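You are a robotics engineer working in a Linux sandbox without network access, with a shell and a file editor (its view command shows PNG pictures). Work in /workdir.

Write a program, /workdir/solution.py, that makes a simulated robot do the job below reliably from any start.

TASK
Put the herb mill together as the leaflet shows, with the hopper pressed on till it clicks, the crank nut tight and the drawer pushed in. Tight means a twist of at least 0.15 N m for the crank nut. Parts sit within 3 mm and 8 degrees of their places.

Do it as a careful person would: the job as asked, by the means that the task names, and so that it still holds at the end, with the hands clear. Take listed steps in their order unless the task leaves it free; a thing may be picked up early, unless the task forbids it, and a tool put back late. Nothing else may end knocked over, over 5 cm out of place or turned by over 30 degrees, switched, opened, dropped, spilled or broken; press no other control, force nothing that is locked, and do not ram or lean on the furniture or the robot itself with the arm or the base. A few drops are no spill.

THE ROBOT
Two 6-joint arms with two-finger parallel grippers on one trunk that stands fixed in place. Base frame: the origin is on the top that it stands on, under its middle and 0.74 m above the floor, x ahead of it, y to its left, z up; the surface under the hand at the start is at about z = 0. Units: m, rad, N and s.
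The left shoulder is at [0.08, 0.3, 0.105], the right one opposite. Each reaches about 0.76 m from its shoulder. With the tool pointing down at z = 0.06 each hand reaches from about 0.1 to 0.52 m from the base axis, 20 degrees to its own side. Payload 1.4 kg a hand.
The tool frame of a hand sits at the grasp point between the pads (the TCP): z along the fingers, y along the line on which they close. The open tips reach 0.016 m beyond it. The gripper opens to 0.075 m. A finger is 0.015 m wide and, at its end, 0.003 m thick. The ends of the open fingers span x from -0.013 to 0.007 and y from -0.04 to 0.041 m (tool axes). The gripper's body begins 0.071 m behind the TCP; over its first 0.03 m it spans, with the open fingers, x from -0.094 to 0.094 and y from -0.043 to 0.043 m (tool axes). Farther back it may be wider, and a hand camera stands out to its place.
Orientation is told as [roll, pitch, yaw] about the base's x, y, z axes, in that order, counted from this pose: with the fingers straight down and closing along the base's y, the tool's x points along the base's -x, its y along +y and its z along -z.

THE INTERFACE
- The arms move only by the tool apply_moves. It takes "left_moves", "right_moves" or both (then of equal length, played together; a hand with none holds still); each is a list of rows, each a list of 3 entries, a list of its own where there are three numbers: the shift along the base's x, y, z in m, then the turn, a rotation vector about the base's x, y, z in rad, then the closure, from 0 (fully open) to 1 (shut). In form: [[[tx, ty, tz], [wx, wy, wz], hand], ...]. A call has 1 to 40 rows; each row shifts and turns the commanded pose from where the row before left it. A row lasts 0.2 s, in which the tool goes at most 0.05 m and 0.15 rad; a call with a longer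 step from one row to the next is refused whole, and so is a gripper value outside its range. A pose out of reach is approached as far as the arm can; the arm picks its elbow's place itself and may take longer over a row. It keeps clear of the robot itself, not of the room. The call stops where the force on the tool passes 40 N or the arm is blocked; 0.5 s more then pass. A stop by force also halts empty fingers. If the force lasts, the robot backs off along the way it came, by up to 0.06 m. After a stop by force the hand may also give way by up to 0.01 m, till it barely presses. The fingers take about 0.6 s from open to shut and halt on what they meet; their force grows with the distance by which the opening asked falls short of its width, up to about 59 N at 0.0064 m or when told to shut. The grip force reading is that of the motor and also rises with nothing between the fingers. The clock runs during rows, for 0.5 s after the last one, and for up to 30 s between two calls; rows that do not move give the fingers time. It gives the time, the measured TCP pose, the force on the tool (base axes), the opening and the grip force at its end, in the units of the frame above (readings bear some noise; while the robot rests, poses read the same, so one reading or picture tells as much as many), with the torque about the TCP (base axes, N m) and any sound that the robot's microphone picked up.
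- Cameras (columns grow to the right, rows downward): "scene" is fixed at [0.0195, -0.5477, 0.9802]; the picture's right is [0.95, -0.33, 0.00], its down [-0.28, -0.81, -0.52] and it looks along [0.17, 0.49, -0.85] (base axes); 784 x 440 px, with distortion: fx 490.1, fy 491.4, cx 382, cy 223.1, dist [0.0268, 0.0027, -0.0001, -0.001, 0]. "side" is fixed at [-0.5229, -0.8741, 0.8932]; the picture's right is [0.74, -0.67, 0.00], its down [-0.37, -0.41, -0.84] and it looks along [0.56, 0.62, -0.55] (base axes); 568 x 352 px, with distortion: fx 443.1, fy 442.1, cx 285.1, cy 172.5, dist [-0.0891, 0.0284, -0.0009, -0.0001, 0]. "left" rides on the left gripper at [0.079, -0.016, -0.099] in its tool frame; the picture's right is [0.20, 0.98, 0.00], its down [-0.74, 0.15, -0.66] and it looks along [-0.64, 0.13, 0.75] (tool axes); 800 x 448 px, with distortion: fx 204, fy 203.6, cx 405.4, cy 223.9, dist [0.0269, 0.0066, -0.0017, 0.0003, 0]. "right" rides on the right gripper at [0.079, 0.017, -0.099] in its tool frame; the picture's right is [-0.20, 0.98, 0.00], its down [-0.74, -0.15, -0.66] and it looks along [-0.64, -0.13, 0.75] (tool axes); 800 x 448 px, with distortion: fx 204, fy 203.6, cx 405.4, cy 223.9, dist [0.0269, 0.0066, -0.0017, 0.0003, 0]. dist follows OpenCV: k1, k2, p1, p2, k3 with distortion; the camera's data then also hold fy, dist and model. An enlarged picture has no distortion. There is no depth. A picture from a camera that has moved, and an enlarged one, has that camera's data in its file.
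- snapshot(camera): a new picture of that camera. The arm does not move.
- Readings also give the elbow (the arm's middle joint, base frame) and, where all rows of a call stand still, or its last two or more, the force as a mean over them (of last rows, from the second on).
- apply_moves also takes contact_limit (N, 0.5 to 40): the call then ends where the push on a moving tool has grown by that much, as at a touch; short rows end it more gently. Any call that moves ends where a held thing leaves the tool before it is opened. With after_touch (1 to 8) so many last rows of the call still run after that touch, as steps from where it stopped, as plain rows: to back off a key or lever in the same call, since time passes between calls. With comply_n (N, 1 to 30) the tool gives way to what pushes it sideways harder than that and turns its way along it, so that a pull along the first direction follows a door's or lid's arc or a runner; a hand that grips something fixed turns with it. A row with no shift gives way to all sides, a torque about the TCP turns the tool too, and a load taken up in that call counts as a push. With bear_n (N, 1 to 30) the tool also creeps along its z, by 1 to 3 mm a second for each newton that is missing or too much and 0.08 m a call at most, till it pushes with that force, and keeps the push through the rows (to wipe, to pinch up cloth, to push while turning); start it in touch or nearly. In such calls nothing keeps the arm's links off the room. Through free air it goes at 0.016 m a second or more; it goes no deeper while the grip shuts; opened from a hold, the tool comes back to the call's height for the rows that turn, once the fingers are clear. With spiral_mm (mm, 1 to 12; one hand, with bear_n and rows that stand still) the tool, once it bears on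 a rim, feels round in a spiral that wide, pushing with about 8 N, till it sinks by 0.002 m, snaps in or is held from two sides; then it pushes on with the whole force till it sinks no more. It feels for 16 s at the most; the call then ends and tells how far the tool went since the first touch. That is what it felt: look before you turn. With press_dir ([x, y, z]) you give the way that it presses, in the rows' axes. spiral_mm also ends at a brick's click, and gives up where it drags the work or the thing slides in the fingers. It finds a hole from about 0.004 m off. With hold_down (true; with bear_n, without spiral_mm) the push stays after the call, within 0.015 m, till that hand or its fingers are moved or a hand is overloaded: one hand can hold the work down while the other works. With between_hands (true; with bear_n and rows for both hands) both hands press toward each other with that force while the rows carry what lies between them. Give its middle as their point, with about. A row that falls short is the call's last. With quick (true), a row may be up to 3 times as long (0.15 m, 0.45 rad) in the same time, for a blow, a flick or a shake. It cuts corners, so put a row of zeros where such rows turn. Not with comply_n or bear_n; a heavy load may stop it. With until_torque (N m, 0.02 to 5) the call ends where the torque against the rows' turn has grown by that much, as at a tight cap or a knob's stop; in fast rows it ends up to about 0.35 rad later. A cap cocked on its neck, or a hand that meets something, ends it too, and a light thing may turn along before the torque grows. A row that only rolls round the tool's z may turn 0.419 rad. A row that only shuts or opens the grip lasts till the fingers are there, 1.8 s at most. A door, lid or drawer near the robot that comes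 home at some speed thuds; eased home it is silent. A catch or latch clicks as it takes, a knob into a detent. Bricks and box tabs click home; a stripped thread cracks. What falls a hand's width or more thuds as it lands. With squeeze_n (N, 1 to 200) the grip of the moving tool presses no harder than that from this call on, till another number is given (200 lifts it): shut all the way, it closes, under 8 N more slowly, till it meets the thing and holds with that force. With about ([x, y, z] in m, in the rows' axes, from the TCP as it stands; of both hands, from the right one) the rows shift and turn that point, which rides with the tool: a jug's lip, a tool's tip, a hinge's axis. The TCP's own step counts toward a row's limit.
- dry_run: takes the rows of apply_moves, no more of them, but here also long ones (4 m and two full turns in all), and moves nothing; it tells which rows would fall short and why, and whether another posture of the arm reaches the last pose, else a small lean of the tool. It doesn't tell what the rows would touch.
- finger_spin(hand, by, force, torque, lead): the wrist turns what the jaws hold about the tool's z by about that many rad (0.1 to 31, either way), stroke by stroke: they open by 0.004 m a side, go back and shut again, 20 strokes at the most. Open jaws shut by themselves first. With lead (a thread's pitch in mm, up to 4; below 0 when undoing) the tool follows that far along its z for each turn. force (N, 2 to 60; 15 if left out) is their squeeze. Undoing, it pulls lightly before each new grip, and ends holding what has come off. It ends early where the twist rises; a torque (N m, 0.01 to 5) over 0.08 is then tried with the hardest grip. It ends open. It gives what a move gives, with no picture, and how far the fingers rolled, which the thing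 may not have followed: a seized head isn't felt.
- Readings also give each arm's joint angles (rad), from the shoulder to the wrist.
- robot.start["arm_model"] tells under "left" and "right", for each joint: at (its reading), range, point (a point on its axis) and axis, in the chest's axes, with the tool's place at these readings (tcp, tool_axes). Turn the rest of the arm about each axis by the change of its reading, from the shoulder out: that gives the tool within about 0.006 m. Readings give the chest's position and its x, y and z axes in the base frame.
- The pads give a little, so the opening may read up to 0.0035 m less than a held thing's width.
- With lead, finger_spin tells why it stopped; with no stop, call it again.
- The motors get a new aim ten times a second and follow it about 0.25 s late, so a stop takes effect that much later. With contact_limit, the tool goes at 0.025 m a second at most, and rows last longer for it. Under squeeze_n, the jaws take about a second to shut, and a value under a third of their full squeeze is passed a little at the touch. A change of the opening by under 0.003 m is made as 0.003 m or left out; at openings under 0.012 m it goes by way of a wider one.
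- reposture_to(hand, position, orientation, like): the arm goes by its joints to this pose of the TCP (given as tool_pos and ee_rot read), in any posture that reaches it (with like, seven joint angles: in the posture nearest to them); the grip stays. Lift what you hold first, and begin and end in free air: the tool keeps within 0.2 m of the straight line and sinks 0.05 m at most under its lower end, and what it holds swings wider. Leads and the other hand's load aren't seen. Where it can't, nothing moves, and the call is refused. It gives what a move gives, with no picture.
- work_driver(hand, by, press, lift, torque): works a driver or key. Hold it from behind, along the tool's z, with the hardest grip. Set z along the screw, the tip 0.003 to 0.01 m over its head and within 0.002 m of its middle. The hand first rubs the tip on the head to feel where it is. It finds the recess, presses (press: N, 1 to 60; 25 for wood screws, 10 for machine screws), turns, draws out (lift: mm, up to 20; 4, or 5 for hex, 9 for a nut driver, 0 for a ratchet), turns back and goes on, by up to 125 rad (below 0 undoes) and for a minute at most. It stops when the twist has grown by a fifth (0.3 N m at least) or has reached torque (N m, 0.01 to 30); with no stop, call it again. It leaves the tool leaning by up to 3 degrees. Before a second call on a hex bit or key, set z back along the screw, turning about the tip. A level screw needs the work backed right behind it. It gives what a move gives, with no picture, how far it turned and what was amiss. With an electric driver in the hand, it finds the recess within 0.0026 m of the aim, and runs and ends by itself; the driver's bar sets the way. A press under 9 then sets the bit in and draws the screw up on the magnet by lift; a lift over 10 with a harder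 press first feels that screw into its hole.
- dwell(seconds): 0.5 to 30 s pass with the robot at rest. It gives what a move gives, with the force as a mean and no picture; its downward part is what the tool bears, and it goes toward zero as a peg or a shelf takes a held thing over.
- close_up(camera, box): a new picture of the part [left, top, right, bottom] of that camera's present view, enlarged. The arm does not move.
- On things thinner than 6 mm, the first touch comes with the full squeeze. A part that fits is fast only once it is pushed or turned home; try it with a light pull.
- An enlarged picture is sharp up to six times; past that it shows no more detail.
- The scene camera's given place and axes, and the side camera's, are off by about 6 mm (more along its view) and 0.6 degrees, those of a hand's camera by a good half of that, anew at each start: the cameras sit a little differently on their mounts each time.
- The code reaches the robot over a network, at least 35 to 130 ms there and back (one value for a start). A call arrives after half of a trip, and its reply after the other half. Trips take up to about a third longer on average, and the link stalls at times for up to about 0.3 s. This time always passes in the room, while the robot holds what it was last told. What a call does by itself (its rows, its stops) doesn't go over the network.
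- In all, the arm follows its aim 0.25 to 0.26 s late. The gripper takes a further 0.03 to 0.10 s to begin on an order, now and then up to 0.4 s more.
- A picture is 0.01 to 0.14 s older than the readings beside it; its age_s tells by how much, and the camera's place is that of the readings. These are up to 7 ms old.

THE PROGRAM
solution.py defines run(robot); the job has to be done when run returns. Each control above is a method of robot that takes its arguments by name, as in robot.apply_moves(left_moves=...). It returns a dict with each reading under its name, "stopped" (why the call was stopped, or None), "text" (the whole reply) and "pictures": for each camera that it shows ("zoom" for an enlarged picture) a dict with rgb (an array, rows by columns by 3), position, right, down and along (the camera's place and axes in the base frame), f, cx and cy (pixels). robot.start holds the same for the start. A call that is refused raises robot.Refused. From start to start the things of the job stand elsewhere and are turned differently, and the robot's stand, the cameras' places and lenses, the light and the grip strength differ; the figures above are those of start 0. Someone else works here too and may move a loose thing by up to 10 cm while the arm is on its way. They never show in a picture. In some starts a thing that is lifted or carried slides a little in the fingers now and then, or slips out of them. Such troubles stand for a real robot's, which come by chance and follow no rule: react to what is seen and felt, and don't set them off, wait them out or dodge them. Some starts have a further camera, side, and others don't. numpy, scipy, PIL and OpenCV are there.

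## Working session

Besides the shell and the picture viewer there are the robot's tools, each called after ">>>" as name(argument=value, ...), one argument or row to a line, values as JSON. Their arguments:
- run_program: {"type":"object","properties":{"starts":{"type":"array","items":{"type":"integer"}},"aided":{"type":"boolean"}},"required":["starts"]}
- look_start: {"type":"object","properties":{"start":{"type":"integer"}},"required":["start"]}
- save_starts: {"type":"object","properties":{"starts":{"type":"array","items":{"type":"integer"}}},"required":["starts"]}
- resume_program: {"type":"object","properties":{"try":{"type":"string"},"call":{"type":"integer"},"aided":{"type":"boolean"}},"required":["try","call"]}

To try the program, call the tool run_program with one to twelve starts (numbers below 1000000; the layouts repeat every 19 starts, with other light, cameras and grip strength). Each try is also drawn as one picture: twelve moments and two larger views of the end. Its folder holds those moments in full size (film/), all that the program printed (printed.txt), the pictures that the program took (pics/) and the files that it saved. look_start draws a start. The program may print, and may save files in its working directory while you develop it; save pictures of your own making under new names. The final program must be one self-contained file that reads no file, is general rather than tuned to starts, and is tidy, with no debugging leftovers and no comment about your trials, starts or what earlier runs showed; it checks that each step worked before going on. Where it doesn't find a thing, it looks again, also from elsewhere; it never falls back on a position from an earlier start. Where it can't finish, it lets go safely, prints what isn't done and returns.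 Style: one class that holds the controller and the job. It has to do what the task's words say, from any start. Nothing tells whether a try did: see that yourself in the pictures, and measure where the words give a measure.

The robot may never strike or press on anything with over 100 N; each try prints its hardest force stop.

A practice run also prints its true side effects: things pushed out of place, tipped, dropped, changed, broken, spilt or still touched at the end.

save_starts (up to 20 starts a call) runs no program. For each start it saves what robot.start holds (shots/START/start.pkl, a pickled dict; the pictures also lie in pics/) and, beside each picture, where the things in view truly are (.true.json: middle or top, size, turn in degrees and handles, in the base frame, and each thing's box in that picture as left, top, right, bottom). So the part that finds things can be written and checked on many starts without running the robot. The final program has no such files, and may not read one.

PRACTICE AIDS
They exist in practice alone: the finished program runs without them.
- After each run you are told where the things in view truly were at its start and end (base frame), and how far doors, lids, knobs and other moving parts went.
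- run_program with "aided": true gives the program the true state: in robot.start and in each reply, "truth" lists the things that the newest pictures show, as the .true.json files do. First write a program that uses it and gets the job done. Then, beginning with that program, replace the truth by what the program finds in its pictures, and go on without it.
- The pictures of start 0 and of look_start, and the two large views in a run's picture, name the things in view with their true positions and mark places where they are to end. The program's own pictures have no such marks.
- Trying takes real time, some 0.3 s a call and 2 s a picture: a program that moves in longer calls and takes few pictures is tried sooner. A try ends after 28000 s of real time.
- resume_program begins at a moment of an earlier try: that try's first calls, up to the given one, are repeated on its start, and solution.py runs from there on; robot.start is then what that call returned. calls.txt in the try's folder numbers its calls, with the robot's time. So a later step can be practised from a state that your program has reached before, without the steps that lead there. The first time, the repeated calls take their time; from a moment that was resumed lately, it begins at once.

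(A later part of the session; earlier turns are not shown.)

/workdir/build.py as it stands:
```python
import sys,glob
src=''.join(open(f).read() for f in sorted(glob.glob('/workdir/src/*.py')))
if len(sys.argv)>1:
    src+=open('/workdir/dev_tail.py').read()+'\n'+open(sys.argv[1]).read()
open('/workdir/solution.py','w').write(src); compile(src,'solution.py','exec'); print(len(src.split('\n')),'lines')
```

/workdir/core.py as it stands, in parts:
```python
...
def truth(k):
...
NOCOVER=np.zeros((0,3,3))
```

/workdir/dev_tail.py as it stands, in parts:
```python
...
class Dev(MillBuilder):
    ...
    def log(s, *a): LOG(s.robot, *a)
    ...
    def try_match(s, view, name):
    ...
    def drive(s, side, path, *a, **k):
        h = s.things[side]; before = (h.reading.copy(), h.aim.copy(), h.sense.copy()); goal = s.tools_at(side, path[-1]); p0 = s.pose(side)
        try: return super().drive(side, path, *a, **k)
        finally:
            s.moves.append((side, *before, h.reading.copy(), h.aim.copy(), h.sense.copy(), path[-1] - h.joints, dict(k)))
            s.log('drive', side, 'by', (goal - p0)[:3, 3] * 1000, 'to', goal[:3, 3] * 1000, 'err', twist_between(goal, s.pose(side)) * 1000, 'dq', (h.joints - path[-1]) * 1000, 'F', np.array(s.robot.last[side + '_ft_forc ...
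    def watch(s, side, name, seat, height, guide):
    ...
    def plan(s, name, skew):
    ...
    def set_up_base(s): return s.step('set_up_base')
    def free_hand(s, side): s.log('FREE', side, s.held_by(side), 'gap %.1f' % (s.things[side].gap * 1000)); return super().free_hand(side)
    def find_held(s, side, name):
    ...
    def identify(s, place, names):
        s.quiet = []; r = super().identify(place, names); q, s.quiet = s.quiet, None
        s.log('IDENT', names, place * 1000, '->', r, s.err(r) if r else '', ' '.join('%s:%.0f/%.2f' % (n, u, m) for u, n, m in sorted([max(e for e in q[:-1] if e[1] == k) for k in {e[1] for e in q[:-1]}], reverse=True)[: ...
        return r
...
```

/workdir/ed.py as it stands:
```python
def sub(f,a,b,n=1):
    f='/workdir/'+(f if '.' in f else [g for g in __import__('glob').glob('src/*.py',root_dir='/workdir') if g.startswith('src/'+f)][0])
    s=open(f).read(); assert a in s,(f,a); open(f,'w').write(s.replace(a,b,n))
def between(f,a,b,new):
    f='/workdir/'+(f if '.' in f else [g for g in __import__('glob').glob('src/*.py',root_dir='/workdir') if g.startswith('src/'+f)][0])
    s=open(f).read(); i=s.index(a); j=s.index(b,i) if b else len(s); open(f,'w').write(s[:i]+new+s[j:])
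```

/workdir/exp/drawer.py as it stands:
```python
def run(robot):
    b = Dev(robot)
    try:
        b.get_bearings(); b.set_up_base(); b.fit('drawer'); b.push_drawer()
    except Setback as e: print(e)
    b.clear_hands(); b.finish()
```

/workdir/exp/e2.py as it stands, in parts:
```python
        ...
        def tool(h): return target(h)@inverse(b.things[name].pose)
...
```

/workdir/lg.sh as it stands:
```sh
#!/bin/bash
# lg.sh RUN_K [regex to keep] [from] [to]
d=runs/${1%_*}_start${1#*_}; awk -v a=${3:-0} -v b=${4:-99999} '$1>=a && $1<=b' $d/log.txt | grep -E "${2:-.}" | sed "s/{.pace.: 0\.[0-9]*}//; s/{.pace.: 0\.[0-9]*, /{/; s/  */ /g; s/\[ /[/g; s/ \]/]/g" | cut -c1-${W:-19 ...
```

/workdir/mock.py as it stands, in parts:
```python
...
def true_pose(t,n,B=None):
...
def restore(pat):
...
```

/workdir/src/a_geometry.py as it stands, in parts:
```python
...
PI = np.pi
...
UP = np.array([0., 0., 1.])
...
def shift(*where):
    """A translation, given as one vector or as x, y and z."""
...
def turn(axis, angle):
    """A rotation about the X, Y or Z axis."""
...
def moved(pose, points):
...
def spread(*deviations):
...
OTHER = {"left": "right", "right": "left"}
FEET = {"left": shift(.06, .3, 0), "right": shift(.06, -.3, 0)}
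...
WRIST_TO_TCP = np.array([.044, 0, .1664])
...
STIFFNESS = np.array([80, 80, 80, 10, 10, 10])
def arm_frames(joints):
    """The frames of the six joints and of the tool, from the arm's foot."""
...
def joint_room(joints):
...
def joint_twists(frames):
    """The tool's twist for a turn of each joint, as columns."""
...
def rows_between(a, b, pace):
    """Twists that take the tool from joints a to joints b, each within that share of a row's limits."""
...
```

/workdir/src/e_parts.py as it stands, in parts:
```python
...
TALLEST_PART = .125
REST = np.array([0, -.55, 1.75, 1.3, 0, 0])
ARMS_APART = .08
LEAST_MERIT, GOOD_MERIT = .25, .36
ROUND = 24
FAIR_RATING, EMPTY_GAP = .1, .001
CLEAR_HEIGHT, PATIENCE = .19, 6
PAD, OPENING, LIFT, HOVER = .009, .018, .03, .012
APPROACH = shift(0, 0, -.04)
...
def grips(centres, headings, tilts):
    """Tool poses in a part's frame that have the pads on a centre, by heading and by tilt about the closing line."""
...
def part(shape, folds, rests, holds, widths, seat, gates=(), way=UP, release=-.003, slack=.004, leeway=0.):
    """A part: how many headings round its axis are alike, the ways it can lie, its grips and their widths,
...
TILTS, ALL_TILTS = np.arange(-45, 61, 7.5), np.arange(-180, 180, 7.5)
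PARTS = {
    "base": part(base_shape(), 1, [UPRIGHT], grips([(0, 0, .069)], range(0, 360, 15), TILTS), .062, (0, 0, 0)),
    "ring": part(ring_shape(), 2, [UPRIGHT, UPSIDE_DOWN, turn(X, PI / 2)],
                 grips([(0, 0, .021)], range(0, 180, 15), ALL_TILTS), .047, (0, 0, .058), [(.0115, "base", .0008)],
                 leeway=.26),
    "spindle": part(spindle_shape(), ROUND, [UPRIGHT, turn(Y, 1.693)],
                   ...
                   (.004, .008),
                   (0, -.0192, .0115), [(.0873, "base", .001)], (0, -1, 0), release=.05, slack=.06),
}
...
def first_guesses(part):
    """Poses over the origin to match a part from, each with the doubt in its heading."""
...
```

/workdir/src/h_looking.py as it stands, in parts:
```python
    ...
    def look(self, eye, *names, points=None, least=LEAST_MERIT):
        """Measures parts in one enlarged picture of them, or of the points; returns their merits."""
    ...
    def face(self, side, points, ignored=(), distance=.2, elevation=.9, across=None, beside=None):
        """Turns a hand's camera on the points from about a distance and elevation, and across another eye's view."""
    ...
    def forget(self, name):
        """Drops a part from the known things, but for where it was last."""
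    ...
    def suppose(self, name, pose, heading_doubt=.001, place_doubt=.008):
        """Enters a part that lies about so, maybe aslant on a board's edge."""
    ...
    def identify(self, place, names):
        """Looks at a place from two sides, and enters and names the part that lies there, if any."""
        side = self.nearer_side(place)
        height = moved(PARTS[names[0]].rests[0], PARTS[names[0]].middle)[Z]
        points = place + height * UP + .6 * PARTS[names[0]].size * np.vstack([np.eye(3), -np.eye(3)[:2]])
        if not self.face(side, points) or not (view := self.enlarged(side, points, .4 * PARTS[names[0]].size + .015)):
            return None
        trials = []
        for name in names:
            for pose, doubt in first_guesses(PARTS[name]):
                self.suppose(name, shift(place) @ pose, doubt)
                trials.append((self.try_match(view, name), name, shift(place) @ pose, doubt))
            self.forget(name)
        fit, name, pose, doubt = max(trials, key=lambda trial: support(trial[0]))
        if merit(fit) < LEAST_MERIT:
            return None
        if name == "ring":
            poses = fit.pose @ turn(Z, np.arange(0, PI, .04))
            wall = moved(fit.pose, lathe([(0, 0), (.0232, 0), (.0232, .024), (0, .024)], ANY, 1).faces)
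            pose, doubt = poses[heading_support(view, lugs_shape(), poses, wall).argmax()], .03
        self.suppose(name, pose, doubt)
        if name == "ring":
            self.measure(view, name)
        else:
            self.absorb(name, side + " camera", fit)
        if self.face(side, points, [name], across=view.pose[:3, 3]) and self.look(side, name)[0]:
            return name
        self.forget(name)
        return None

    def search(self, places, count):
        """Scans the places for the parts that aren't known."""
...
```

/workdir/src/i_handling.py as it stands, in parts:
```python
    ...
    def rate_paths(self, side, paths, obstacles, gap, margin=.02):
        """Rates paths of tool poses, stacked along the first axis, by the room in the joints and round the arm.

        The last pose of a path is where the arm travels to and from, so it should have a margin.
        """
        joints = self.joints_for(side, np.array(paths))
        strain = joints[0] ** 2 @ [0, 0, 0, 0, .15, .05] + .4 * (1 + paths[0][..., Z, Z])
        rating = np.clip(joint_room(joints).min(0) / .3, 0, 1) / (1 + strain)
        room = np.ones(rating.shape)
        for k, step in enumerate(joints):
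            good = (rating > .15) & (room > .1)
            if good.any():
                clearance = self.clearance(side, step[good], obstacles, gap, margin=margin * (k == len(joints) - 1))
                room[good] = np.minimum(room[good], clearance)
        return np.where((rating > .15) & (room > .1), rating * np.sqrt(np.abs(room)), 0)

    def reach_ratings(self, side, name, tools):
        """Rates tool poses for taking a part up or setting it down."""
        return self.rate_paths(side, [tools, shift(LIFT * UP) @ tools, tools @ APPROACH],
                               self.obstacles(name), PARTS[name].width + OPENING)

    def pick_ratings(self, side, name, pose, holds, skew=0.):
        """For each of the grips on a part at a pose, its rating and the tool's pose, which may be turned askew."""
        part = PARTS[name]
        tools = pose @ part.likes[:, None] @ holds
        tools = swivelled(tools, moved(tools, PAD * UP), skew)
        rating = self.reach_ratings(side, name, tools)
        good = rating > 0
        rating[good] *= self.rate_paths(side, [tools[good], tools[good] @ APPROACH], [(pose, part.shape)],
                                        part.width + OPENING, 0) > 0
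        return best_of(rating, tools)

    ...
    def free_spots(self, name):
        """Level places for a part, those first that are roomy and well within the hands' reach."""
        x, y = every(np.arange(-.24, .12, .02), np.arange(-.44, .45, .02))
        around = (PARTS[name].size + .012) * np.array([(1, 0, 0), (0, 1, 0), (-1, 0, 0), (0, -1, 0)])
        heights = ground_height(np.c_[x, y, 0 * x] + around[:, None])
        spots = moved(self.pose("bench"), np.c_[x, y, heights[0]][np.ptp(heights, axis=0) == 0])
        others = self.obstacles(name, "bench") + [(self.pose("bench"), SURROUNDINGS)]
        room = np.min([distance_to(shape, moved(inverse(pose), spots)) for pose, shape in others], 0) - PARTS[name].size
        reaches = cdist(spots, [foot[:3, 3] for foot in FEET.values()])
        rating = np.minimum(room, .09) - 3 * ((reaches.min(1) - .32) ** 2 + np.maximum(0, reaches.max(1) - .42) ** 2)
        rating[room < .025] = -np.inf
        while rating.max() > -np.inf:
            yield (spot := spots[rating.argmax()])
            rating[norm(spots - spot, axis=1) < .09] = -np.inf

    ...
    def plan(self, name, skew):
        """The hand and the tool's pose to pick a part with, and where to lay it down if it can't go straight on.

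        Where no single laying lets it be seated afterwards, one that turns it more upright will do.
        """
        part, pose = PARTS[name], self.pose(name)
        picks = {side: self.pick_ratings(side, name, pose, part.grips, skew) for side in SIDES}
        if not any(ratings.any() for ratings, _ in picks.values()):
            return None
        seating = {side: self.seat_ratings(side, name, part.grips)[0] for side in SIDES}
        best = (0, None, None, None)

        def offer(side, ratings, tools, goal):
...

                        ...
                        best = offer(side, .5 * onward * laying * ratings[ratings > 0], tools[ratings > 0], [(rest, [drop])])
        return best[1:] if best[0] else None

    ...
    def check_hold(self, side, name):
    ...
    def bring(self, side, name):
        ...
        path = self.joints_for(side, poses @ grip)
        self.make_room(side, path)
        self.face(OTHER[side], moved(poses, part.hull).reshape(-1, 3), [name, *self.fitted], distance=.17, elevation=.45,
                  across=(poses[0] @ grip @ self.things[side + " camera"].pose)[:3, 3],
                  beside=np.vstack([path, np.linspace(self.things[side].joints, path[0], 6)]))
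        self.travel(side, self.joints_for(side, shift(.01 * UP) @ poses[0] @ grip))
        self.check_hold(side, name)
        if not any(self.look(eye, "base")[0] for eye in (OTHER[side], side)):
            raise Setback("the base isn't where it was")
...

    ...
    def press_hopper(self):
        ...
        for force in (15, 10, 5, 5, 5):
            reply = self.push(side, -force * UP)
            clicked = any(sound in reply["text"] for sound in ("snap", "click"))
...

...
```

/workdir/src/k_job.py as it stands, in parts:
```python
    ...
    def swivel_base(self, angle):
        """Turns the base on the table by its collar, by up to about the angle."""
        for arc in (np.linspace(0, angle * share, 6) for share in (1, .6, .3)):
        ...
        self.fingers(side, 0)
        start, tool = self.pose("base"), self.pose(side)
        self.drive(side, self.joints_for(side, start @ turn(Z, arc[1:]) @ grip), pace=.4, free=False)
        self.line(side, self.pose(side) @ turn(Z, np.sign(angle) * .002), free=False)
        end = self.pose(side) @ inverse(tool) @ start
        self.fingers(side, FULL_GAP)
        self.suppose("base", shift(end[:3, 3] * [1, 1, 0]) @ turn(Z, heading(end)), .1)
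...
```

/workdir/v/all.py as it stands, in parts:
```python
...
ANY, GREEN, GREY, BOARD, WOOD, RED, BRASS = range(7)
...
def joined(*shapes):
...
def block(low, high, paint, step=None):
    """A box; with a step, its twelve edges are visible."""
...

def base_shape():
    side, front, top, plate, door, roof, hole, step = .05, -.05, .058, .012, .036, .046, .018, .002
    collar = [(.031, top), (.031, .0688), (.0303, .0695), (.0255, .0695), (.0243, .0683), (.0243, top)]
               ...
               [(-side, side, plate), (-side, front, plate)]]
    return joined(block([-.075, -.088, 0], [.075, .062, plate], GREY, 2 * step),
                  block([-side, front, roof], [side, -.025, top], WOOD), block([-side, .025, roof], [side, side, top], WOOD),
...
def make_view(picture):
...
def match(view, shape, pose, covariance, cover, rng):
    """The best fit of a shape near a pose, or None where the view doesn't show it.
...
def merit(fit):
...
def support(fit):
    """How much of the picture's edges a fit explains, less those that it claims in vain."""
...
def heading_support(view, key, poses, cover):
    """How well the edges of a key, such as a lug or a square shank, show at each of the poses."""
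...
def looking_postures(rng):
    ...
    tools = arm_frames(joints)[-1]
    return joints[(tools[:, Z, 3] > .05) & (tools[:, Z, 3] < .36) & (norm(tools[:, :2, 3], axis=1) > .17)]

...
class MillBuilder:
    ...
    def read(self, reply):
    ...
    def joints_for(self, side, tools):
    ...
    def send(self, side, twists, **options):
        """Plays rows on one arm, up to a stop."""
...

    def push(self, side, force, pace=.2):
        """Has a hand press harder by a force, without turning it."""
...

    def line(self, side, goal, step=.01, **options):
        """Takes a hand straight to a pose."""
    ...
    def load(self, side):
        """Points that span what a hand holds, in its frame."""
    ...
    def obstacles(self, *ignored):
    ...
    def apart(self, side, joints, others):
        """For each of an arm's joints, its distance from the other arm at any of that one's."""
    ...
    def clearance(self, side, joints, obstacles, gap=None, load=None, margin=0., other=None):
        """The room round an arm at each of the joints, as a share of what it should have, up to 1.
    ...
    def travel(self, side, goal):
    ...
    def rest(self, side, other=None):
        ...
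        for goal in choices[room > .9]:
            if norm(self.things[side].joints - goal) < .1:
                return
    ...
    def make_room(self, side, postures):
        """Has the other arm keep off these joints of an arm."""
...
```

```bash
cd /workdir; W=200 ./lg.sh 041_2 . 100 104; W=200 ./lg.sh 041_1 . 62 71; cat > t_tmp.py <<'E'
from mock import *
b=restore('041_start1/ck_fitdrawer*'); side,tool,lay=b.plan('drawer',0); print(side,tool[:3,3],tool[:3,2])
g=b.joints_for(side,tool@APPROACH); print(g, joint_room(g)); o=b.things['left'].joints; print('left',o, b.apart(side,g[None],[o]))
choices = REST + np.outer([0, .5, 1, -.5, 1.4, -1], [1, 0, 0, 0, 0, 0])
P=b.joints_for(side,tool@np.array([np.eye(4),APPROACH]))
print(b.clearance('left',choices,b.obstacles(),margin=.02), b.apart('left',choices,P), b.clearance(side,g[None],b.obstacles(),margin=.025))
E
python3 t_tmp.py; python3 ov.py 041_2 2 500 100-104
```

```text
 100 199.3 match left drawer score 0.72 sur 1 n 217 d [-2.3 -2.6 -1.5 0.1 9.2 0.1] sd [4. 2.6 4.4 53.4 74.9 34.3] px/mm 2.7
 100 199.3 HELD drawer True gap 3.1 [-9.2 3.6 -0.8] tilt 1/2 yaw -58/-59.0
 101 204.2 drive right by [-39.1 96. -34.] to [448.5 -201.6 142.7] err [-0.5 1.6 0.1 -3.6 0.2 2.3] dq [5.6 -0.9 0.1 -0.4 4. 3.2] F [-6. 1.6 -3.] 
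 102 207.2 drive right by [-188. -96.9 114.5] to [260.1 -296.9 257.3] err [-1.5 -1.1 -1.2 -0.3 2.6 -7.5] dq [-4.1 -5. 6.1 1.5 2.3 2.5] F [0.2 -1.6 3.4] 
 103 215.7 drive left by [271.9 47.3 -3.2] to [436.1 13.2 56.3] err [-0.2 -2. -2.6 -3. 1.5 -1.9] dq [-2.5 4.5 2.5 -7.8 3.1 -1.4] F [7.1 -4.8 0.4] 
 104 215.7 match left drawer score 0.56 sur 0 n 217 d [0.1 -0.1 -0.3 4.4 -3.9 1.3] sd [2.7 3.7 4.2 65.4 49.3 16.5] px/mm 2.7
 104 215.7 HELD drawer True gap 3.1 [-7.1 2.6 1.4] tilt 0/0 yaw 36/36.0
 104 215.7 SETBACK fit drawer Setback("the base isn't where it was") ['fit', 'insert', 'bring']
 104 215.7 FREE left drawer gap 3.1
 62 154.7 IDENT ['nut'] [432.4 -281.9 8.] -> nut [-1.3 3.4 -0.9] tilt 1/0 yaw 0/-97.0 nut+1:78/0.54 nut-1:44/0.32 nut+0:37/0.36 nut+1:76/0.53
 63 157.6 drive left by [-50.4 13.4 -22.2] to [348.1 327.6 173.2] err [-2. 1.2 1.3 3.6 2.6 2.7] dq [2.2 -4.2 -1.2 7.7 -3.7 0.6] F [3.1 -0.9 2.3] 
 65 163.4 drive left by [210.1 -18.8 -28.4] to [556.8 310. 144.8] err [-0.3 0.6 0.7 -5.7 -4.5 0.3] dq [2.4 -8.7 10.9 -8.5 4.8 1.7] F [-9.5 2.9 -3.2] 
 66 163.4 IDENT ['spindle'] [371.4 347.2 -0.] -> spindle [-5.1 3. 2.7] tilt 0/0 yaw 0/61.0 spindle+1:169/0.68 spindle-0:24/0.27 spindle+1:121/0.54
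 66 163.4 END set_up_base
 66 163.4 STEP fit drawer
 66 163.4 PLAN drawer skew 0 err [-5.9 2.2 -1.4] tilt 0/0 yaw -87/-87.0 ('right', 'tilt 22', None) 0s
 68 166.9 drive right by [0. 0. 40.] to [440.6 -320.4 229.7] err [1.3 -0. 3.5 2.6 -13.6 -0.2] dq [-1.1 -2.8 -2.3 -8.7 -1.6 0.9] F [-4.2 0.6 -2.2] 
 68 166.9 SETBACK fit drawer Setback('the right arm finds no clear way') ['fit', 'pick', 'reach_to', 'travel']
 68 166.9 FREE left None gap 75.0
 69 168.9 drive left by [0. 0. 50.] to [554.8 312. 195.4] err [0.5 -0.2 -1.1 0.8 -0.1 -0.1] dq [-0.5 0.9 3.4 -4.2 -0.9 -0.2] F [8. 0. 2.8] 
 69 168.9 FREE right None gap 26.2
 70 173.8 drive left by [-295. -11.6 61.4] to [260.2 300.2 255.7] err [1.5 -0.6 1.5 0.4 -3.2 -2.1] dq [-3.7 4.9 -7.2 -0.9 -1.3 -1.1] F [1.5 -1.5 2.6] 
 71 177.2 drive right by [-189.6 19.7 25.2] to [252.3 -301. 258.9] err [-0.2 -0.7 0.3 -1.3 -6.1 -0.3] dq [-3.9 -5.6 3.7 -4.2 -1.2 -3.7] F [0.2 2. -3.1] 
 71 177.2 END cpu 28.283840153 rss 356
right [0.1856 0.1788 0.0463] [-0.0231  0.3814 -0.9241]
[ 1.2787  0.6643  1.1174  0.9956 -0.147  -0.319 ] 0.5404236465741625
left [-0.2153  0.7843  0.8196  1.417  -0.4777  1.5748] [0.0048]
[ 1.     -0.3981 -3.521   1.     -4.1029  0.683 ] [ 0.0644  0.0941  0.0685 -0.0115  0.0465 -0.0252] [1.]
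```

View /workdir/v/a.png

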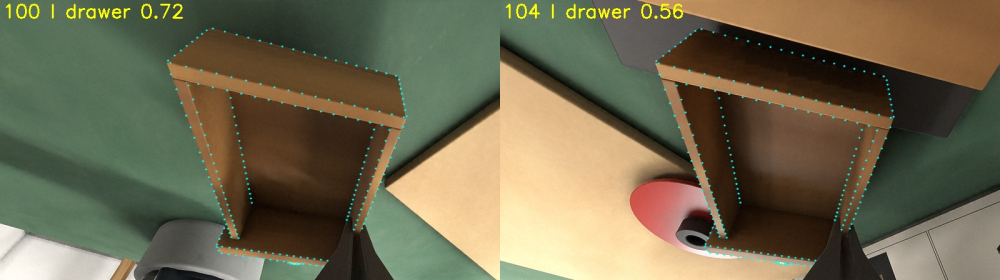

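```bash
cd /workdir; python3 - <<'E'
from ed import *
sub('e','REST = np.array([0, -.55, 1.75, 1.3, 0, 0])','''RESTS = np.array([[swing, shoulder, elbow, 1.3, 0, 0] for swing in (0, .5, -.5, 1, 1.4, -1)
                  for shoulder, elbow in ((-.55, 1.75), (-.75, 1.2))])''')
between('g','        choices = REST +','            if norm(self.things[side].joints - goal)','''        choices = RESTS * [np.sign(FEET[side][Y, 3]), 1, 1, 1, 1, 1]
        room = self.clearance(side, choices, self.obstacles(), load=self.load(side), margin=.02, other=other)
        for goal in choices[room > max(.1, .9 * room.max())]:
''')
between('g','    def push(self','    def line(self','''    def effort(self, side, force):
        """How far beyond its joints an arm has to aim to press with a force, without turning the hand."""
        return joint_twists(arm_frames(self.things[side].joints))[:3].T @ force / STIFFNESS

    def aim_at(self, side, aim):
        return self.send(side, np.vstack([rows_between(self.things[side].aim, aim, .2), np.zeros((2, 6))]))

    def relax(self, side):
        """Has an arm stop pressing, and stay where it is."""
        self.aim_at(side, self.things[side].reading + self.things[side].droop)

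''')
sub('i','reply = self.push(side, -force * UP)','reply = self.aim_at(side, self.things[side].aim + self.effort(side, -force * UP))')
between('k','        start, tool = self.pose("base"), self.pose(side)','        end = ','''        start, tool = self.pose("base"), self.pose(side)
        path = self.joints_for(side, start @ turn(Z, arc) @ grip) + self.effort(side, BASE_RELIEF * UP)
        self.drive(side, path, pace=.3, free=False)
        self.relax(side)
''')
sub('k','"""Turns the base on the table by its collar, by up to about the angle."""','"""Turns the base by its collar, by up to about the angle, taking some of its weight off the table."""')
sub('e','grips([(0, 0, .069)], range(0, 360, 15), TILTS)','grips([(0, 0, .0665)], range(0, 360, 15), TILTS)')
sub('e','CLEAR_HEIGHT, PATIENCE = .19, 6','CLEAR_HEIGHT, PATIENCE, BASE_RELIEF = .19, 6, 12')
between('i','        self.make_room(side, path)\n        self.face(OTHER','        if not any(self.look(eye, "base")','''        self.make_room(side, path)
        self.travel(side, self.joints_for(side, shift(.01 * UP) @ poses[0] @ grip))
        self.check_hold(side, name)
        self.face(OTHER[side], moved(poses, part.hull).reshape(-1, 3), [name, *self.fitted], distance=.17, elevation=.45,
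                  across=self.pose(side + " camera")[:3, 3], beside=np.vstack([self.things[side].joints, path]))
''')
between('h','        trials = []\n','        if merit(fit) < LEAST_MERIT:','''
        def trial(name, pose, doubt):
            self.suppose(name, pose, doubt)
            fit = self.try_match(view, name)
            self.forget(name)
            return fit, name, pose, doubt

        def best(trials):
            return max(trials, key=lambda trial: support(trial[0]))

        fit, name, pose, doubt = best(trial(name, shift(place) @ pose, doubt)
                                      for name in names for pose, doubt in first_guesses(PARTS[name]))
        if fit and name == "base":
            fit, name, pose, doubt = best(trial(name, pose, .03) for pose in fit.pose @ turn(Z, np.arange(4) * PI / 2))
''')
sub('dev_tail.py','    def free_hand','''    def face(s, side, *a, **k):
        r = super().face(side, *a, **k)
        if not r: s.log('NOFACE', side)
        return r
    def fingers(s, side, gap, **k):
        r = super().fingers(side, gap, **k); s.log('fingers', side, '%.1f -> %.1f' % (gap * 1000, r * 1000), 'N', s.robot.last[side + '_finger_force']); return r
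    def free_hand''')
sub('dev_tail.py',"'F', np.array(s.robot.last[side + '_ft_force']),","'F', np.array(s.robot.last[side + '_ft_force']), 'Mz', s.robot.last[side + '_moment'][2],")
sub('dev_tail.py',"for u, n, m in sorted([max(e for e in q[:-1] if e[1] == k) for k in {e[1] for e in q[:-1]}], reverse=True)[:3] + q[-1:]))","for u, n, m in (q[-5:] if r == 'base' else sorted([max(e for e in q[:-1] if e[1] == k) for k in {e[1] for e in q[:-1]}], reverse=True)[:3] + q[-1:])))")
E
grep -n "REST\b" src/*.py dev_tail.py; python3 build.py exp/drawer.py
```

```text
2225 lines
```

>>> run_program(
  starts=[1,2,16,17,18],
  aided=true,
)

```text
start 1: the program ran to its end; ended at 178 s after 69 calls; force stops 0; side effects: none; picture: runs/042_start1/film.png
truly, at the start (base frame, m): mill base middle [0.361, -0.128, 0.035], turned -107.0 degrees; ring burr middle [0.187, -0.072, 0.012], turned -111.0 degrees; burr spindle middle [0.379, 0.343, 0.056], turned 61.0 degrees; bearing bush middle [0.631, -0.447, 0.01], turned -152.0 degrees; hopper lid middle [0.423, -0.573, 0.016], turned 68.0 degrees; mill crank middle [0.162, -0.45, 0.025], turned -38.0 degrees; mill drawer middle [0.225, 0.197, 0.027], turned -87.0 degrees; mill hopper middle [0.421, 0.204, 0.038], turned 13.0 degrees; crank nut middle [0.436, -0.288, 0.015], turned -97.0 degrees; parts board middle [0.335, 0.175, 0.009], turned -91.0 degrees; parts board middle [0.325, -0.405, 0.004], turned -91.0 degrees; leaflet middle [0.592, -0.12, 0.133], turned -91.0 degrees
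truly, at the end (base frame, m): mill base middle [0.361, -0.128, 0.035], turned -107.0 degrees; ring burr middle [0.187, -0.072, 0.012], turned -111.0 degrees; burr spindle middle [0.379, 0.343, 0.056], turned 61.0 degrees; bearing bush middle [0.631, -0.447, 0.01], turned -152.0 degrees; hopper lid middle [0.423, -0.573, 0.016], turned 68.0 degrees; mill crank middle [0.162, -0.45, 0.025], turned -38.0 degrees; mill drawer middle [0.225, 0.197, 0.027], turned -87.0 degrees; mill hopper middle [0.421, 0.204, 0.038], turned 13.0 degrees; crank nut middle [0.436, -0.288, 0.015], turned -97.0 degrees; parts board middle [0.325, -0.405, 0.004], turned -91.0 degrees; leaflet middle [0.592, -0.12, 0.133], turned -91.0 degrees
something is in the left arm's way

start 2: the program ran to its end; ended at 260 s after 147 calls; force stops 0; side effects: none; picture: runs/042_start2/film.png
truly, at the start (base frame, m): mill base middle [0.346, 0.087, 0.035], turned 36.0 degrees; ring burr middle [0.457, 0.361, 0.02], turned -65.0 degrees; burr spindle middle [0.359, 0.298, 0.064], turned 156.0 degrees; bearing bush middle [0.401, -0.38, 0.012], turned 175.0 degrees; hopper lid middle [0.397, -0.098, 0.019], turned -113.0 degrees; mill crank middle [0.225, -0.311, 0.025], turned -104.0 degrees; mill drawer middle [0.178, 0.382, 0.026], turned -1.0 degrees; mill hopper middle [0.441, 0.484, 0.038], turned 123.0 degrees; crank nut middle [0.473, -0.237, 0.015], turned 134.0 degrees; parts board middle [0.35, 0.372, 0.009], turned -91.0 degrees; parts board middle [0.344, -0.208, 0.004], turned -91.0 degrees; leaflet middle [0.608, 0.079, 0.133], turned -91.0 degrees; washing tub middle [0.296, -0.685, 0.03], turned -90.0 degrees; tea towel middle [0.279, -0.704,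 0.028], its own corners [[0.287, -0.605, 0.009], [0.387, -0.648, 0.005], [0.343, -0.704, 0.035], [0.163, -0.696, 0.005]], 17% lying open
truly, at the end (base frame, m): mill base middle [0.346, 0.087, 0.035], turned 36.0 degrees; ring burr middle [0.457, 0.361, 0.02], turned -65.0 degrees; burr spindle middle [0.359, 0.298, 0.064], turned 156.0 degrees; bearing bush middle [0.401, -0.38, 0.012], turned 175.0 degrees; hopper lid middle [0.397, -0.098, 0.019], turned -113.0 degrees; mill crank middle [0.225, -0.311, 0.025], turned -104.0 degrees; mill drawer middle [0.351, 0.08, 0.031], turned 36.0 degrees; mill hopper middle [0.441, 0.484, 0.038], turned 123.0 degrees; crank nut middle [0.473, -0.237, 0.015], turned 134.0 degrees; parts board middle [0.35, 0.372, 0.009], turned -91.0 degrees; parts board middle [0.344, -0.208, 0.004], turned -91.0 degrees; leaflet middle [0.608, 0.079, 0.133], turned -91.0 degrees

start 16: the program ran to its end; ended at 233 s after 109 calls; force stops 0; side effects: none; picture: runs/042_start16/film.png
truly, at the start (base frame, m): mill base middle [0.382, 0.106, 0.035], turned 74.0 degrees; ring burr middle [0.231, 0.238, 0.02], turned 67.0 degrees; burr spindle middle [0.455, 0.34, 0.064], turned -174.0 degrees; bearing bush middle [0.444, -0.216, 0.018], turned -111.0 degrees; hopper lid middle [0.216, -0.296, 0.019], turned 109.0 degrees; mill crank middle [0.396, -0.341, 0.025], turned 144.0 degrees; mill drawer middle [0.184, 0.401, 0.027], turned -86.0 degrees; mill hopper middle [0.41, 0.488, 0.038], turned -31.0 degrees; crank nut middle [0.469, -0.261, 0.015], turned -63.0 degrees; parts board middle [0.347, -0.21, 0.004], turned -89.0 degrees; parts board middle [0.341, 0.37, 0.009], turned -89.0 degrees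; washing tub middle [0.296, -0.685, 0.03], turned -90.0 degrees; leaflet middle [0.605, 0.083, 0.133], turned -89.0 degrees; tea towel middle [0.279, -0.704, 0.028], its own corners [[0.287, -0.605, 0.009], [0.387, -0.648, 0.005], [0.343, -0.704, 0.035], [0.163, -0.696, 0.005]], 17% lying open
truly, at the end (base frame, m): mill base middle [0.379, 0.103, 0.035], turned 36.0 degrees; ring burr middle [0.231, 0.238, 0.02], turned 67.0 degrees; burr spindle middle [0.455, 0.34, 0.064], turned -174.0 degrees; bearing bush middle [0.444, -0.216, 0.018], turned -111.0 degrees; hopper lid middle [0.216, -0.296, 0.019], turned 109.0 degrees; mill crank middle [0.396, -0.341, 0.025], turned 144.0 degrees; mill drawer middle [0.161, 0.515, 0.026], turned -30.0 degrees; mill hopper middle [0.41, 0.488, 0.038], turned -31.0 degrees; crank nut middle [0.469, -0.261, 0.015], turned -63.0 degrees; parts board middle [0.341, 0.37, 0.009], turned -89.0 degrees; parts board middle [0.347, -0.21, 0.004], turned -89.0 degrees
the drawer can't be seated with this grip

start 17: the program ran to its end; ended at 269 s after 168 calls; force stops 0; side effects: none; picture: runs/042_start17/film.png
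truly, at the start (base frame, m): mill base middle [0.398, 0.09, 0.035], turned 77.0 degrees; ring burr middle [0.239, 0.049, 0.012], turned 24.0 degrees; burr spindle middle [0.167, 0.134, 0.056], turned 29.0 degrees; bearing bush middle [0.491, -0.229, 0.018], turned 43.0 degrees; hopper lid middle [0.203, -0.193, 0.019], turned -176.0 degrees; mill crank middle [0.398, -0.364, 0.024], turned -33.0 degrees; mill drawer middle [0.323, 0.287, 0.027], turned 75.0 degrees; mill hopper middle [0.495, 0.464, 0.038], turned -170.0 degrees; crank nut middle [0.297, -0.097, 0.015], turned 65.0 degrees; parts board middle [0.374, 0.373, 0.009], turned -92.0 degrees; parts board middle [0.359, -0.207, 0.004], turned -91.0 degrees; leaflet middle [0.628, 0.076, 0.133], turned -91.0 degrees; washing tub middle [0.296, -0.685, 0.03], turned -90.0 degrees; tea towel middle [0.279, -0.704, 0.028], its own corners [[0.287, -0.605, 0.009], [0.387, -0.648, 0.005], [0.343, -0.704, 0.035], [0.163, -0.696, 0.005]], 17% lying open
truly, at the end (base frame, m): mill base middle [0.395, 0.094, 0.035], turned 41.0 degrees; ring burr middle [0.239, 0.049, 0.012], turned 24.0 degrees; burr spindle middle [0.167, 0.134, 0.056], turned 29.0 degrees; bearing bush middle [0.491, -0.229, 0.018], turned 43.0 degrees; hopper lid middle [0.203, -0.193, 0.019], turned -176.0 degrees; mill crank middle [0.398, -0.364, 0.024], turned -33.0 degrees; mill drawer middle [0.401, 0.086, 0.031], turned 40.0 degrees; mill hopper middle [0.495, 0.464, 0.038], turned -170.0 degrees; crank nut middle [0.297, -0.097, 0.015], turned 65.0 degrees; parts board middle [0.374, 0.373, 0.009], turned -92.0 degrees; parts board middle [0.359, -0.207, 0.004], turned -91.0 degrees

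start 18: the program ran to its end; ended at 281 s after 159 calls; force stops 0; side effects: none; picture: runs/042_start18/film.png
truly, at the start (base frame, m): mill base middle [0.371, 0.096, 0.035], turned 103.0 degrees; ring burr middle [0.308, 0.259, 0.02], turned 102.0 degrees; burr spindle middle [0.313, -0.03, 0.056], turned -159.0 degrees; bearing bush middle [0.202, -0.289, 0.018], turned -115.0 degrees; hopper lid middle [0.19, -0.08, 0.016], turned 12.0 degrees; mill crank middle [0.413, -0.372, 0.025], turned 84.0 degrees; mill drawer middle [0.21, 0.392, 0.027], turned -39.0 degrees; mill hopper middle [0.439, 0.485, 0.038], turned -22.0 degrees; crank nut middle [0.251, -0.264, 0.015], turned -79.0 degrees; parts board middle [0.33, 0.363, 0.009], turned -89.0 degrees; parts board middle [0.344, -0.217, 0.004], turned -89.0 degrees; leaflet middle [0.598, 0.079, 0.133], turned -89.0 degrees; washing tub middle [0.296, -0.685, 0.03], turned -90.0 degrees; tea towel middle [0.279, -0.704, 0.028], its own corners [[0.287, -0.605, 0.009], [0.387, -0.648, 0.005], [0.343, -0.704, 0.035], [0.163, -0.696, 0.005]], 17% lying open
truly, at the end (base frame, m): mill base middle [0.364, 0.099, 0.035], turned 127.0 degrees; ring burr middle [0.308, 0.259, 0.02], turned 102.0 degrees; burr spindle middle [0.313, -0.03, 0.056], turned -159.0 degrees; bearing bush middle [0.202, -0.289, 0.018], turned -115.0 degrees; hopper lid middle [0.19, -0.08, 0.016], turned 12.0 degrees; mill crank middle [0.413, -0.372, 0.025], turned 84.0 degrees; mill drawer middle [0.371, 0.104, 0.031], turned 127.0 degrees; mill hopper middle [0.439, 0.485, 0.038], turned -22.0 degrees; crank nut middle [0.251, -0.264, 0.015], turned -79.0 degrees; parts board middle [0.33,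 0.363, 0.009], turned -89.0 degrees; parts board middle [0.344, -0.217, 0.004], turned -89.0 degrees; leaflet middle [0.598, 0.079, 0.133], turned -89.0 degrees
```

```bash
cd /workdir; W=200 ./lg.sh 042_1 . 66 71; for k in 16 17 18; do W=200 ./lg.sh 042_$k "IDENT ..base"; done;  W=220 ./lg.sh 042_16 'PLAN|STEP|SETB|END|REPLY|HELD|FREE|fingers|False' 66; W=200 ./lg.sh 042_17 'WATCH|PLAN|HELD|STEP|END|NOFACE' 66
```

```text
 66 163.9 IDENT ['spindle'] [371.1 347.3 -0.] -> spindle [-5.8 2.7 2.9] tilt 0/0 yaw -0/61.0 spindle+1:169/0.68 spindle-0:41/0.31 spindle+1:112/0.52
 66 163.9 END set_up_base
 66 163.9 STEP fit drawer
 66 163.9 PLAN drawer skew 0 err [-6.3 2.4 -1.5] tilt 0/0 yaw -87/-87.0 ('right', 'tilt 23', None) 0s
 67 170.6 drive left by [-373.4 -11.7 311.4] to [183.1 299.3 458.] err [5.2 -14.4 23.9 -14.2 -107. -95.2] dq [3092.9 442.4 83.1 2365.5 -47.2 -3147.7] F [-1.2 1.6 4.3] Mz 0.06 
 67 170.6 SETBACK fit drawer Setback("something is in the left arm's way") ['fit', 'pick', 'reach_to', 'make_room', 'rest', 'drive', 'drive']
 67 170.6 FREE left None gap 75.0
 67 170.6 FREE right None gap 75.0
 68 174.0 REPLY ['left hand out of reach, approached as far as the arm can: row 12 (row 12: joint 4 at its end (1 is at the shoulder); short by 0.005 m and 0.105 rad)']
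 68 174.0 drive left by [71.8 15.2 -226.3] to [260. 300.1 255.6] err [-80.5 22.7 161.2 -409.2 -633.5 826.9] dq [-2582.9 189.6 -435. 2059. -105.3 2531.4] F [-1.4 0.5 1.3] Mz 0.02 
 69 177.4 drive right by [-187.4 21. 69.] to [252.8 -300.9 259.1] err [0.5 -0.6 -2.1 1.1 -1.5 4.] dq [-7.5 -4.5 12.6 -9.6 -7.8 -8.5] F [0.7 2. -2.6] Mz 0.02 
 69 177.4 END cpu 31.855623362 rss 358
 35 76.8 IDENT ['base'] [379.1 107.1 0.] -> base [8.3 -1.3 1.] tilt 0/0 yaw 74/74.0 base+1:323/0.44 base+1:223/0.37 base+1:302/0.43 base+1:264/0.41 base+1:190/0.35
 34 63.9 IDENT ['base'] [392.6 90.9 -0.] -> base [-5.2 1.7 -0.8] tilt 0/0 yaw 77/77.0 base+1:434/0.53 base+1:317/0.45 base+1:411/0.51 base+1:322/0.45 base+1:204/0.39
 34 71.9 IDENT ['base'] [338. 87.4 -0.] -> base [-13.2 3. -0.1] tilt 0/0 yaw 104/103.0 base+1:296/0.43 base+1:231/0.38 base+1:313/0.44 base+1:233/0.38 base+1:251/0.38
 69 162.2 fingers left 75.0 -> 75.0 N 0.0
 77 172.0 fingers left 0.0 -> 61.4 N 52.6
 78 178.4 drive left by [15.8 -7.4 31.] to [392.5 101.7 107.7] err [-13.1 10. -27. 45.1 94.8 54.3] dq [7.7 39.1 43.8 12.2 -3. -48.] F [-6.7 2.4 -14.2] Mz 0.58 {'free': False}
 80 181.4 fingers left 75.0 -> 74.7 N 0.0
 81 183.6 drive left by [-2.5 10.4 38.5] to [376.3 122.3 118.2] err [-0.5 -1.6 -2.3 -0.8 5.2 -9.5] dq [-2.9 5.6 1.3 -1.5 4.4 6.] F [-0.1 -0.3 -3.6] Mz 0.06 {'free': False}
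 84 186.6 END set_up_base
 84 186.6 STEP fit drawer
 84 186.6 PLAN drawer skew 0 err [9. 0.1 -2.5] tilt 0/0 yaw -87/-86.0 ('left', 'tilt 15', None) 0s
 85 188.4 fingers left 26.0 -> 26.3 N 0.2
 94 203.0 fingers left 0.0 -> 7.3 N 53.0
 96 205.1 HELD drawer True gap 7.3 [7.9 -0.5 -1.3] tilt 1/0 yaw -86/-86.0
 96 205.1 SETBACK fit drawer Setback("the drawer can't be seated with this grip") ['fit', 'insert', 'bring']
 96 205.1 FREE left drawer gap 7.3
 98 209.5 HELD drawer True gap 7.3 [7.8 0.9 -1.4] tilt 0/0 yaw -30/-30.0
 99 211.7 drive left by [-0.1 0.6 -22.8] to [163.8 480.9 46.3] err [-1.1 -0.1 1.2 -3.8 2.4 -0.1] dq [3.3 0.9 -5.7 9.8 -2. 3.2] F [-0.5 0.2 2.7] Mz 0.07 {'free': False}
 100 212.9 drive left by [1.1 0.1 -10.2] to [163.8 480.9 37.3] err [1.8 -0. 9.2 -0.7 -17.5 -2.5] dq [3.2 -13.2 -22. 34.8 16.7 7.4] F [-3.4 1.9 11.] Mz 0.01 {'free': False}
 101 214.1 fingers left 17.0 -> 17.4 N 0.2
 104 217.9 fingers left 26.3 -> 26.3 N 0.1
 105 220.3 drive left by [-9.3 5.6 38.5] to [147. 489.4 119.1] err [-0.3 -0.3 0. -0.2 0.7 0.7] dq [0.9 -1.3 0.9 0.7 -0.7 0.1] F [0.9 -0.1 -3.2] Mz 0.04 {'free': False}
 106 222.7 FREE right None gap 75.0
 109 233.2 END cpu 36.09100165 rss 359
 84 177.2 END set_up_base
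 84 177.2 STEP fit drawer
 84 177.2 PLAN drawer skew 0 err [-2.5 3. -1.7] tilt 0/0 yaw 75/75.0 ('left', 'tilt 15', None) 0s
 98 193.1 HELD drawer True gap 3.4 [-2.9 3.3 -0.8] tilt 1/1 yaw 76/76.0
 100 200.3 HELD drawer True gap 3.4 [-2.7 2.2 -0.1] tilt 1/1 yaw 41/41.0
 104 203.9 WATCH drawer h 99.3 -> 102.4 aside 7.2 off [1.2 -3.1 6.9 -9.5 8.1 -0.9] sd [0.4 0.3 0.5 4.5 4.4 4.3] gap 3.4 
 107 206.0 WATCH drawer h 90.3 -> 94.1 aside 3.0 off [1.1 -4.1 2.1 -10.2 -3.2 -4.8] sd [0.4 0.3 0.5 4.5 4.2 4.] gap 3.4 
 110 207.3 WATCH drawer h 90.3 -> 94.1 aside 3.0 off [1.2 -4. 2.2 -9.6 -3.5 -6.5] sd [0.4 0.3 0.4 4.2 4. 3.5] gap 3.4 
 113 208.6 WATCH drawer h 90.3 -> 93.5 aside 2.7 off [1.2 -3.3 2.1 -11.6 -1.1 5.6] sd [0.4 0.3 0.4 4.1 3.8 3.4] gap 3.4 
 116 209.8 WATCH drawer h 90.3 -> 93.5 aside 2.7 off [1.5 -2.9 2.3 -14.1 -4.5 2.5] sd [0.3 0.3 0.4 4. 3.7 3.2] gap 3.4 
 119 211.3 WATCH drawer h 81.3 -> 87.7 aside 3.4 off [5.2 -3.9 2.5 -16.6 -23.8 -9.8] sd [0.3 0.4 0.3 3.7 3.5 3.2] gap 3.4 
 122 217.6 WATCH drawer h 80.3 -> 87.4 aside 2.9 off [6.1 -4.1 1.7 1.4 -17.2 -5.9] sd [0.3 0.4 0.3 3.6 3.5 3.2] gap 3.4 
 125 219.2 WATCH drawer h 90.3 -> 87.7 aside 2.4 off [-0.1 3.3 0.7 6.1 4.2 -2.8] sd [0.3 0.4 0.3 3.5 3.4 3.2] gap 3.4 
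 128 220.7 WATCH drawer h 90.3 -> 87.6 aside 2.2 off [-0.3 3.4 0.4 6.1 8.3 0.5] sd [0.2 0.4 0.3 3.4 3.3 3.1] gap 3.4 
 131 222.2 WATCH drawer h 90.3 -> 87.5 aside 2.3 off [-0.4 3.3 0.7 8.2 0.2 7.7] sd [0.2 0.4 0.3 3.4 3.3 3.1] gap 3.4 
 134 223.7 WATCH drawer h 90.3 -> 89.4 aside 1.8 off [0.6 1.7 0.5 3. -1.2 2.7] sd [0.2 0.3 0.3 3.3 3.3 3.1] gap 3.4 
 137 225.2 WATCH drawer h 81.3 -> 87.0 aside 1.5 off [3.7 -4.3 1.1 -11.3 -11.8 -6.9] sd [0.2 0.4 0.3 3.4 3.4 3.2] gap 3.4 
 140 231.4 WATCH drawer h 80.3 -> 77.7 aside 1.5 off [-1.2 2.4 1.1 10.3 3.5 9.5] sd [0.3 0.4 0.3 3.7 3.8 3.4] gap 3.4 
 143 233.7 WATCH drawer h 50.0 -> 55.9 aside 1.5 off [3.5 -4.8 1.1 -11.5 -7.6 5.2] sd [0.3 0.4 0.3 4. 4. 3.7] gap 3.4 
 147 237.2 END fit drawer h 51.4 [-4.1 5.3 -1.6] tilt 1/0 yaw 42/41.0 [0.436, 0.046, 0.031]
 147 237.2 STEP push_drawer
 166 262.3 END push_drawer
 168 268.6 END cpu 39.669228093 rss 359
```

```bash
cd /workdir; python3 - <<'E'
from ed import *
sub('e','((-.55, 1.75), (-.75, 1.2))','((-.55, 1.75), (-.35, 1.15))')
sub('e','(0, -.0192, .0115)','(0, -.0192, .013)')
sub('d','''    return joints[(tools[:, Z, 3] > .05) & (tools[:, Z, 3] < .36) & (norm(tools[:, :2, 3], axis=1) > .17)]''',
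'''    wrists = moved(turn(Z, -joints[:, 0]) @ tools, -WRIST_TO_TCP)
    return joints[(tools[:, Z, 3] > .05) & (tools[:, Z, 3] < .36) & (norm(tools[:, :2, 3], axis=1) > .17)
                  & (wrists[:, X] > .08)]''')
sub('i','''        around = (PARTS[name].size + .012) * np.array([(1, 0, 0), (0, 1, 0), (-1, 0, 0), (0, -1, 0)])
''','''        around = moved(turn(Z, np.arange(16) * PI / 8), [PARTS[name].size + .012, 0, 0])
''')
between('i','        rating = np.clip(joint_room(joints).min(0) / .3','    def reach_ratings','''        rating = np.clip((joint_room(joints).min(0) - .03) / .25, 0, 1) / (1 + strain)
        room = np.ones(rating.shape)
        for k, step in enumerate(joints):
            if (good := rating * room > 0).any():
                clearance = self.clearance(side, step[good], obstacles, gap, margin=margin * (k == len(joints) - 1))
                room[good] = np.clip(clearance, 0, room[good])
        return rating * room

''')
sub('i','part.width + OPENING, 0) > 0\n','part.width + OPENING, 0) > .05\n')
sub('i','return best[1:] if best[0] else None','return best[1:] if best[0] > POOR_RATING else None')
sub('e','FAIR_RATING, EMPTY_GAP = .1, .001','GOOD_RATING, FAIR_RATING, POOR_RATING, EMPTY_GAP = .5, .1, .002, .001')
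sub('b','''def base_shape():
    side, front, top, plate, door,''','''def plate_shape(step):
    return block([-.075, -.088, 0], [.075, .062, .012], GREY, step)


def base_shape():
    side, front, top, plate, door,''')
sub('b','joined(block([-.075, -.088, 0], [.075, .062, plate], GREY, 2 * step),','joined(plate_shape(2 * step),')
E
cat > t_tmp.py <<'E'
from mock import *
import re
for d in sorted(glob.glob('runs/04[12]_start*')):
    k=int(d.split('start')[1]); b=restore(d[5:]+'/ck_set_up_base*')
    L=open(d+'/log.txt').read(); n=int(re.search(r'^ *(\d+) +\S+ IDENT \[.base',L,re.M).group(1))
    print(d,n,sorted(os.listdir(d+'/pics'))[20:28] if k==1 else '')
E
sed -n 1,30p core.py; python3 t_tmp.py | head -3
```

```text
import glob,os,json,pickle,time,sys
exec(compile(''.join(open(f).read() for f in sorted(glob.glob('/workdir/src/*.py'))),'/workdir/v/all.py','exec'))
open('/workdir/v/all.py','w').write(''.join(open(f).read() for f in sorted(glob.glob('/workdir/src/*.py'))))
np.set_printoptions(precision=4,suppress=True,linewidth=170)
def load(f):
    p=json.load(open(f[:-4]+'.json')); p['rgb']=cv2.imread(f)[...,::-1].copy(); return p
def camT(p):
    T=shift(p['position']); T[:3,:3]=Rotation.from_matrix(np.array([p['right'],p['down'],p['along']]).T).as_matrix(); return T
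def runpics(run):
    d=sorted(glob.glob('/workdir/runs/'+run+'*'))[0]
    return sorted([f for f in glob.glob(f'{d}/pics/*.png') if not os.path.basename(f).startswith('000')],key=lambda f:int(os.path.basename(f).split('_')[0]))
def grid(ims,cols,name='v/a.png',w=None):
    if w: ims=[cv2.resize(i,(w,int(w*.56)),interpolation=cv2.INTER_AREA) for i in ims]
    ims=list(ims)
    while len(ims)%cols: ims.append(ims[0]*0)
    cv2.imwrite(name,np.vstack([np.hstack(ims[i:i+cols]) for i in range(0,len(ims),cols)]))
def truth(k):
    out=[]
    for f in glob.glob(f'/workdir/shots/{k%19}/pics/000_*.true.json'):
        for t in json.load(open(f))['things']:
            if not any(t['name']==o['name'] and t['centre']==o['centre'] for o in out): out.append(t)
    return out
def drawfit(v,fits,text=''):
    im=v.rgb[...,::-1].copy()
    for fit in fits:
        if fit is None: continue
        for u in pixels(v,moved(fit.pose,fit.marks.points)): cv2.circle(im,tuple(int(round(a*16)) for a in np.clip(u,-99,9999)),18,(255,255,0) if fit.score>.3 else (255,0,255),-1,cv2.LINE_AA,4)
    cv2.putText(im,text,(4,24),0,.8,(0,255,255),2); return im
NOCOVER=np.zeros((0,3,3))
runs/041_start1 34 ['018_left.json', '018_left.png', '021_left.json', '021_left.png', '026_right.json', '026_right.png', '029_right.json', '029_right.png']
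runs/041_start16 34 
runs/041_start18 34 
```

```bash
cd /workdir; cat > t_tmp.py <<'E'
from mock import *
import re
rng=np.random.default_rng(0); S=PARTS['base'].shape; box=block([-.05,-.05,.012],[.05,.05,.058],ANY).faces
for d in sorted(glob.glob('runs/04[12]_start*')):
    k=int(d.split('start')[1]); L=open(d+'/log.txt').read(); n=int(re.search(r'^ *(\d+) +\S+ IDENT \[.base',L,re.M).group(1))
    fs=[f for f in sorted(glob.glob(d+'/pics/*.png')) if n-4<int(os.path.basename(f)[:3])<=n and 'zoom' in f][-2:]
    P=true_pose([t for t in truth(k) if t['name']=='mill base'][0],'base'); out=''
    for f in fs:
        v=make_view(load(f))
        for flip in (0,2):
            fit=match(v,S,P@turn(Z,flip*PI/2),spread(.012,.012,.012,.05,.05,.05),NOCOVER,rng)
            r=heading_support(v,plate_shape(.002),fit.pose@turn(Z,(np.arange(4)-flip)*PI/2),moved(fit.pose,box)); out+=' %.2f %s'%(fit.score,r.round().astype(int))
        out+=' |'
    print(d[5:],out)
E
python3 t_tmp.py
```

```text
041_start1 
041_start16 
041_start18 
041_start2 
041_start3 
041_start8 
042_start1 
042_start16 
042_start17 
042_start18 
042_start2 
```

```bash
cd /workdir; ls runs/041_start1/pics | grep png | sed -n 10,24p | tr '\n' ' '; grep -c . runs/041_start1/calls.txt; grep -n -E "close_up|snapshot" runs/041_start1/calls.txt | sed -n 12,18p
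```

```text
015_left.png 018_left.png 021_left.png 026_right.png 029_right.png 032_right.png 034_right.png 037_right.png 040_scene.png 042_zoom.png 045_zoom.png 047_zoom.png 050_zoom.png 052_zoom.png 055_zoom.png 71
26:26 56.6 s snapshot
28:28 60.0 s snapshot
30:30 65.0 s snapshot
32:32 68.5 s close_up
34:34 72.5 s close_up
36:36 76.5 s close_up
38:38 85.4 s close_up
```

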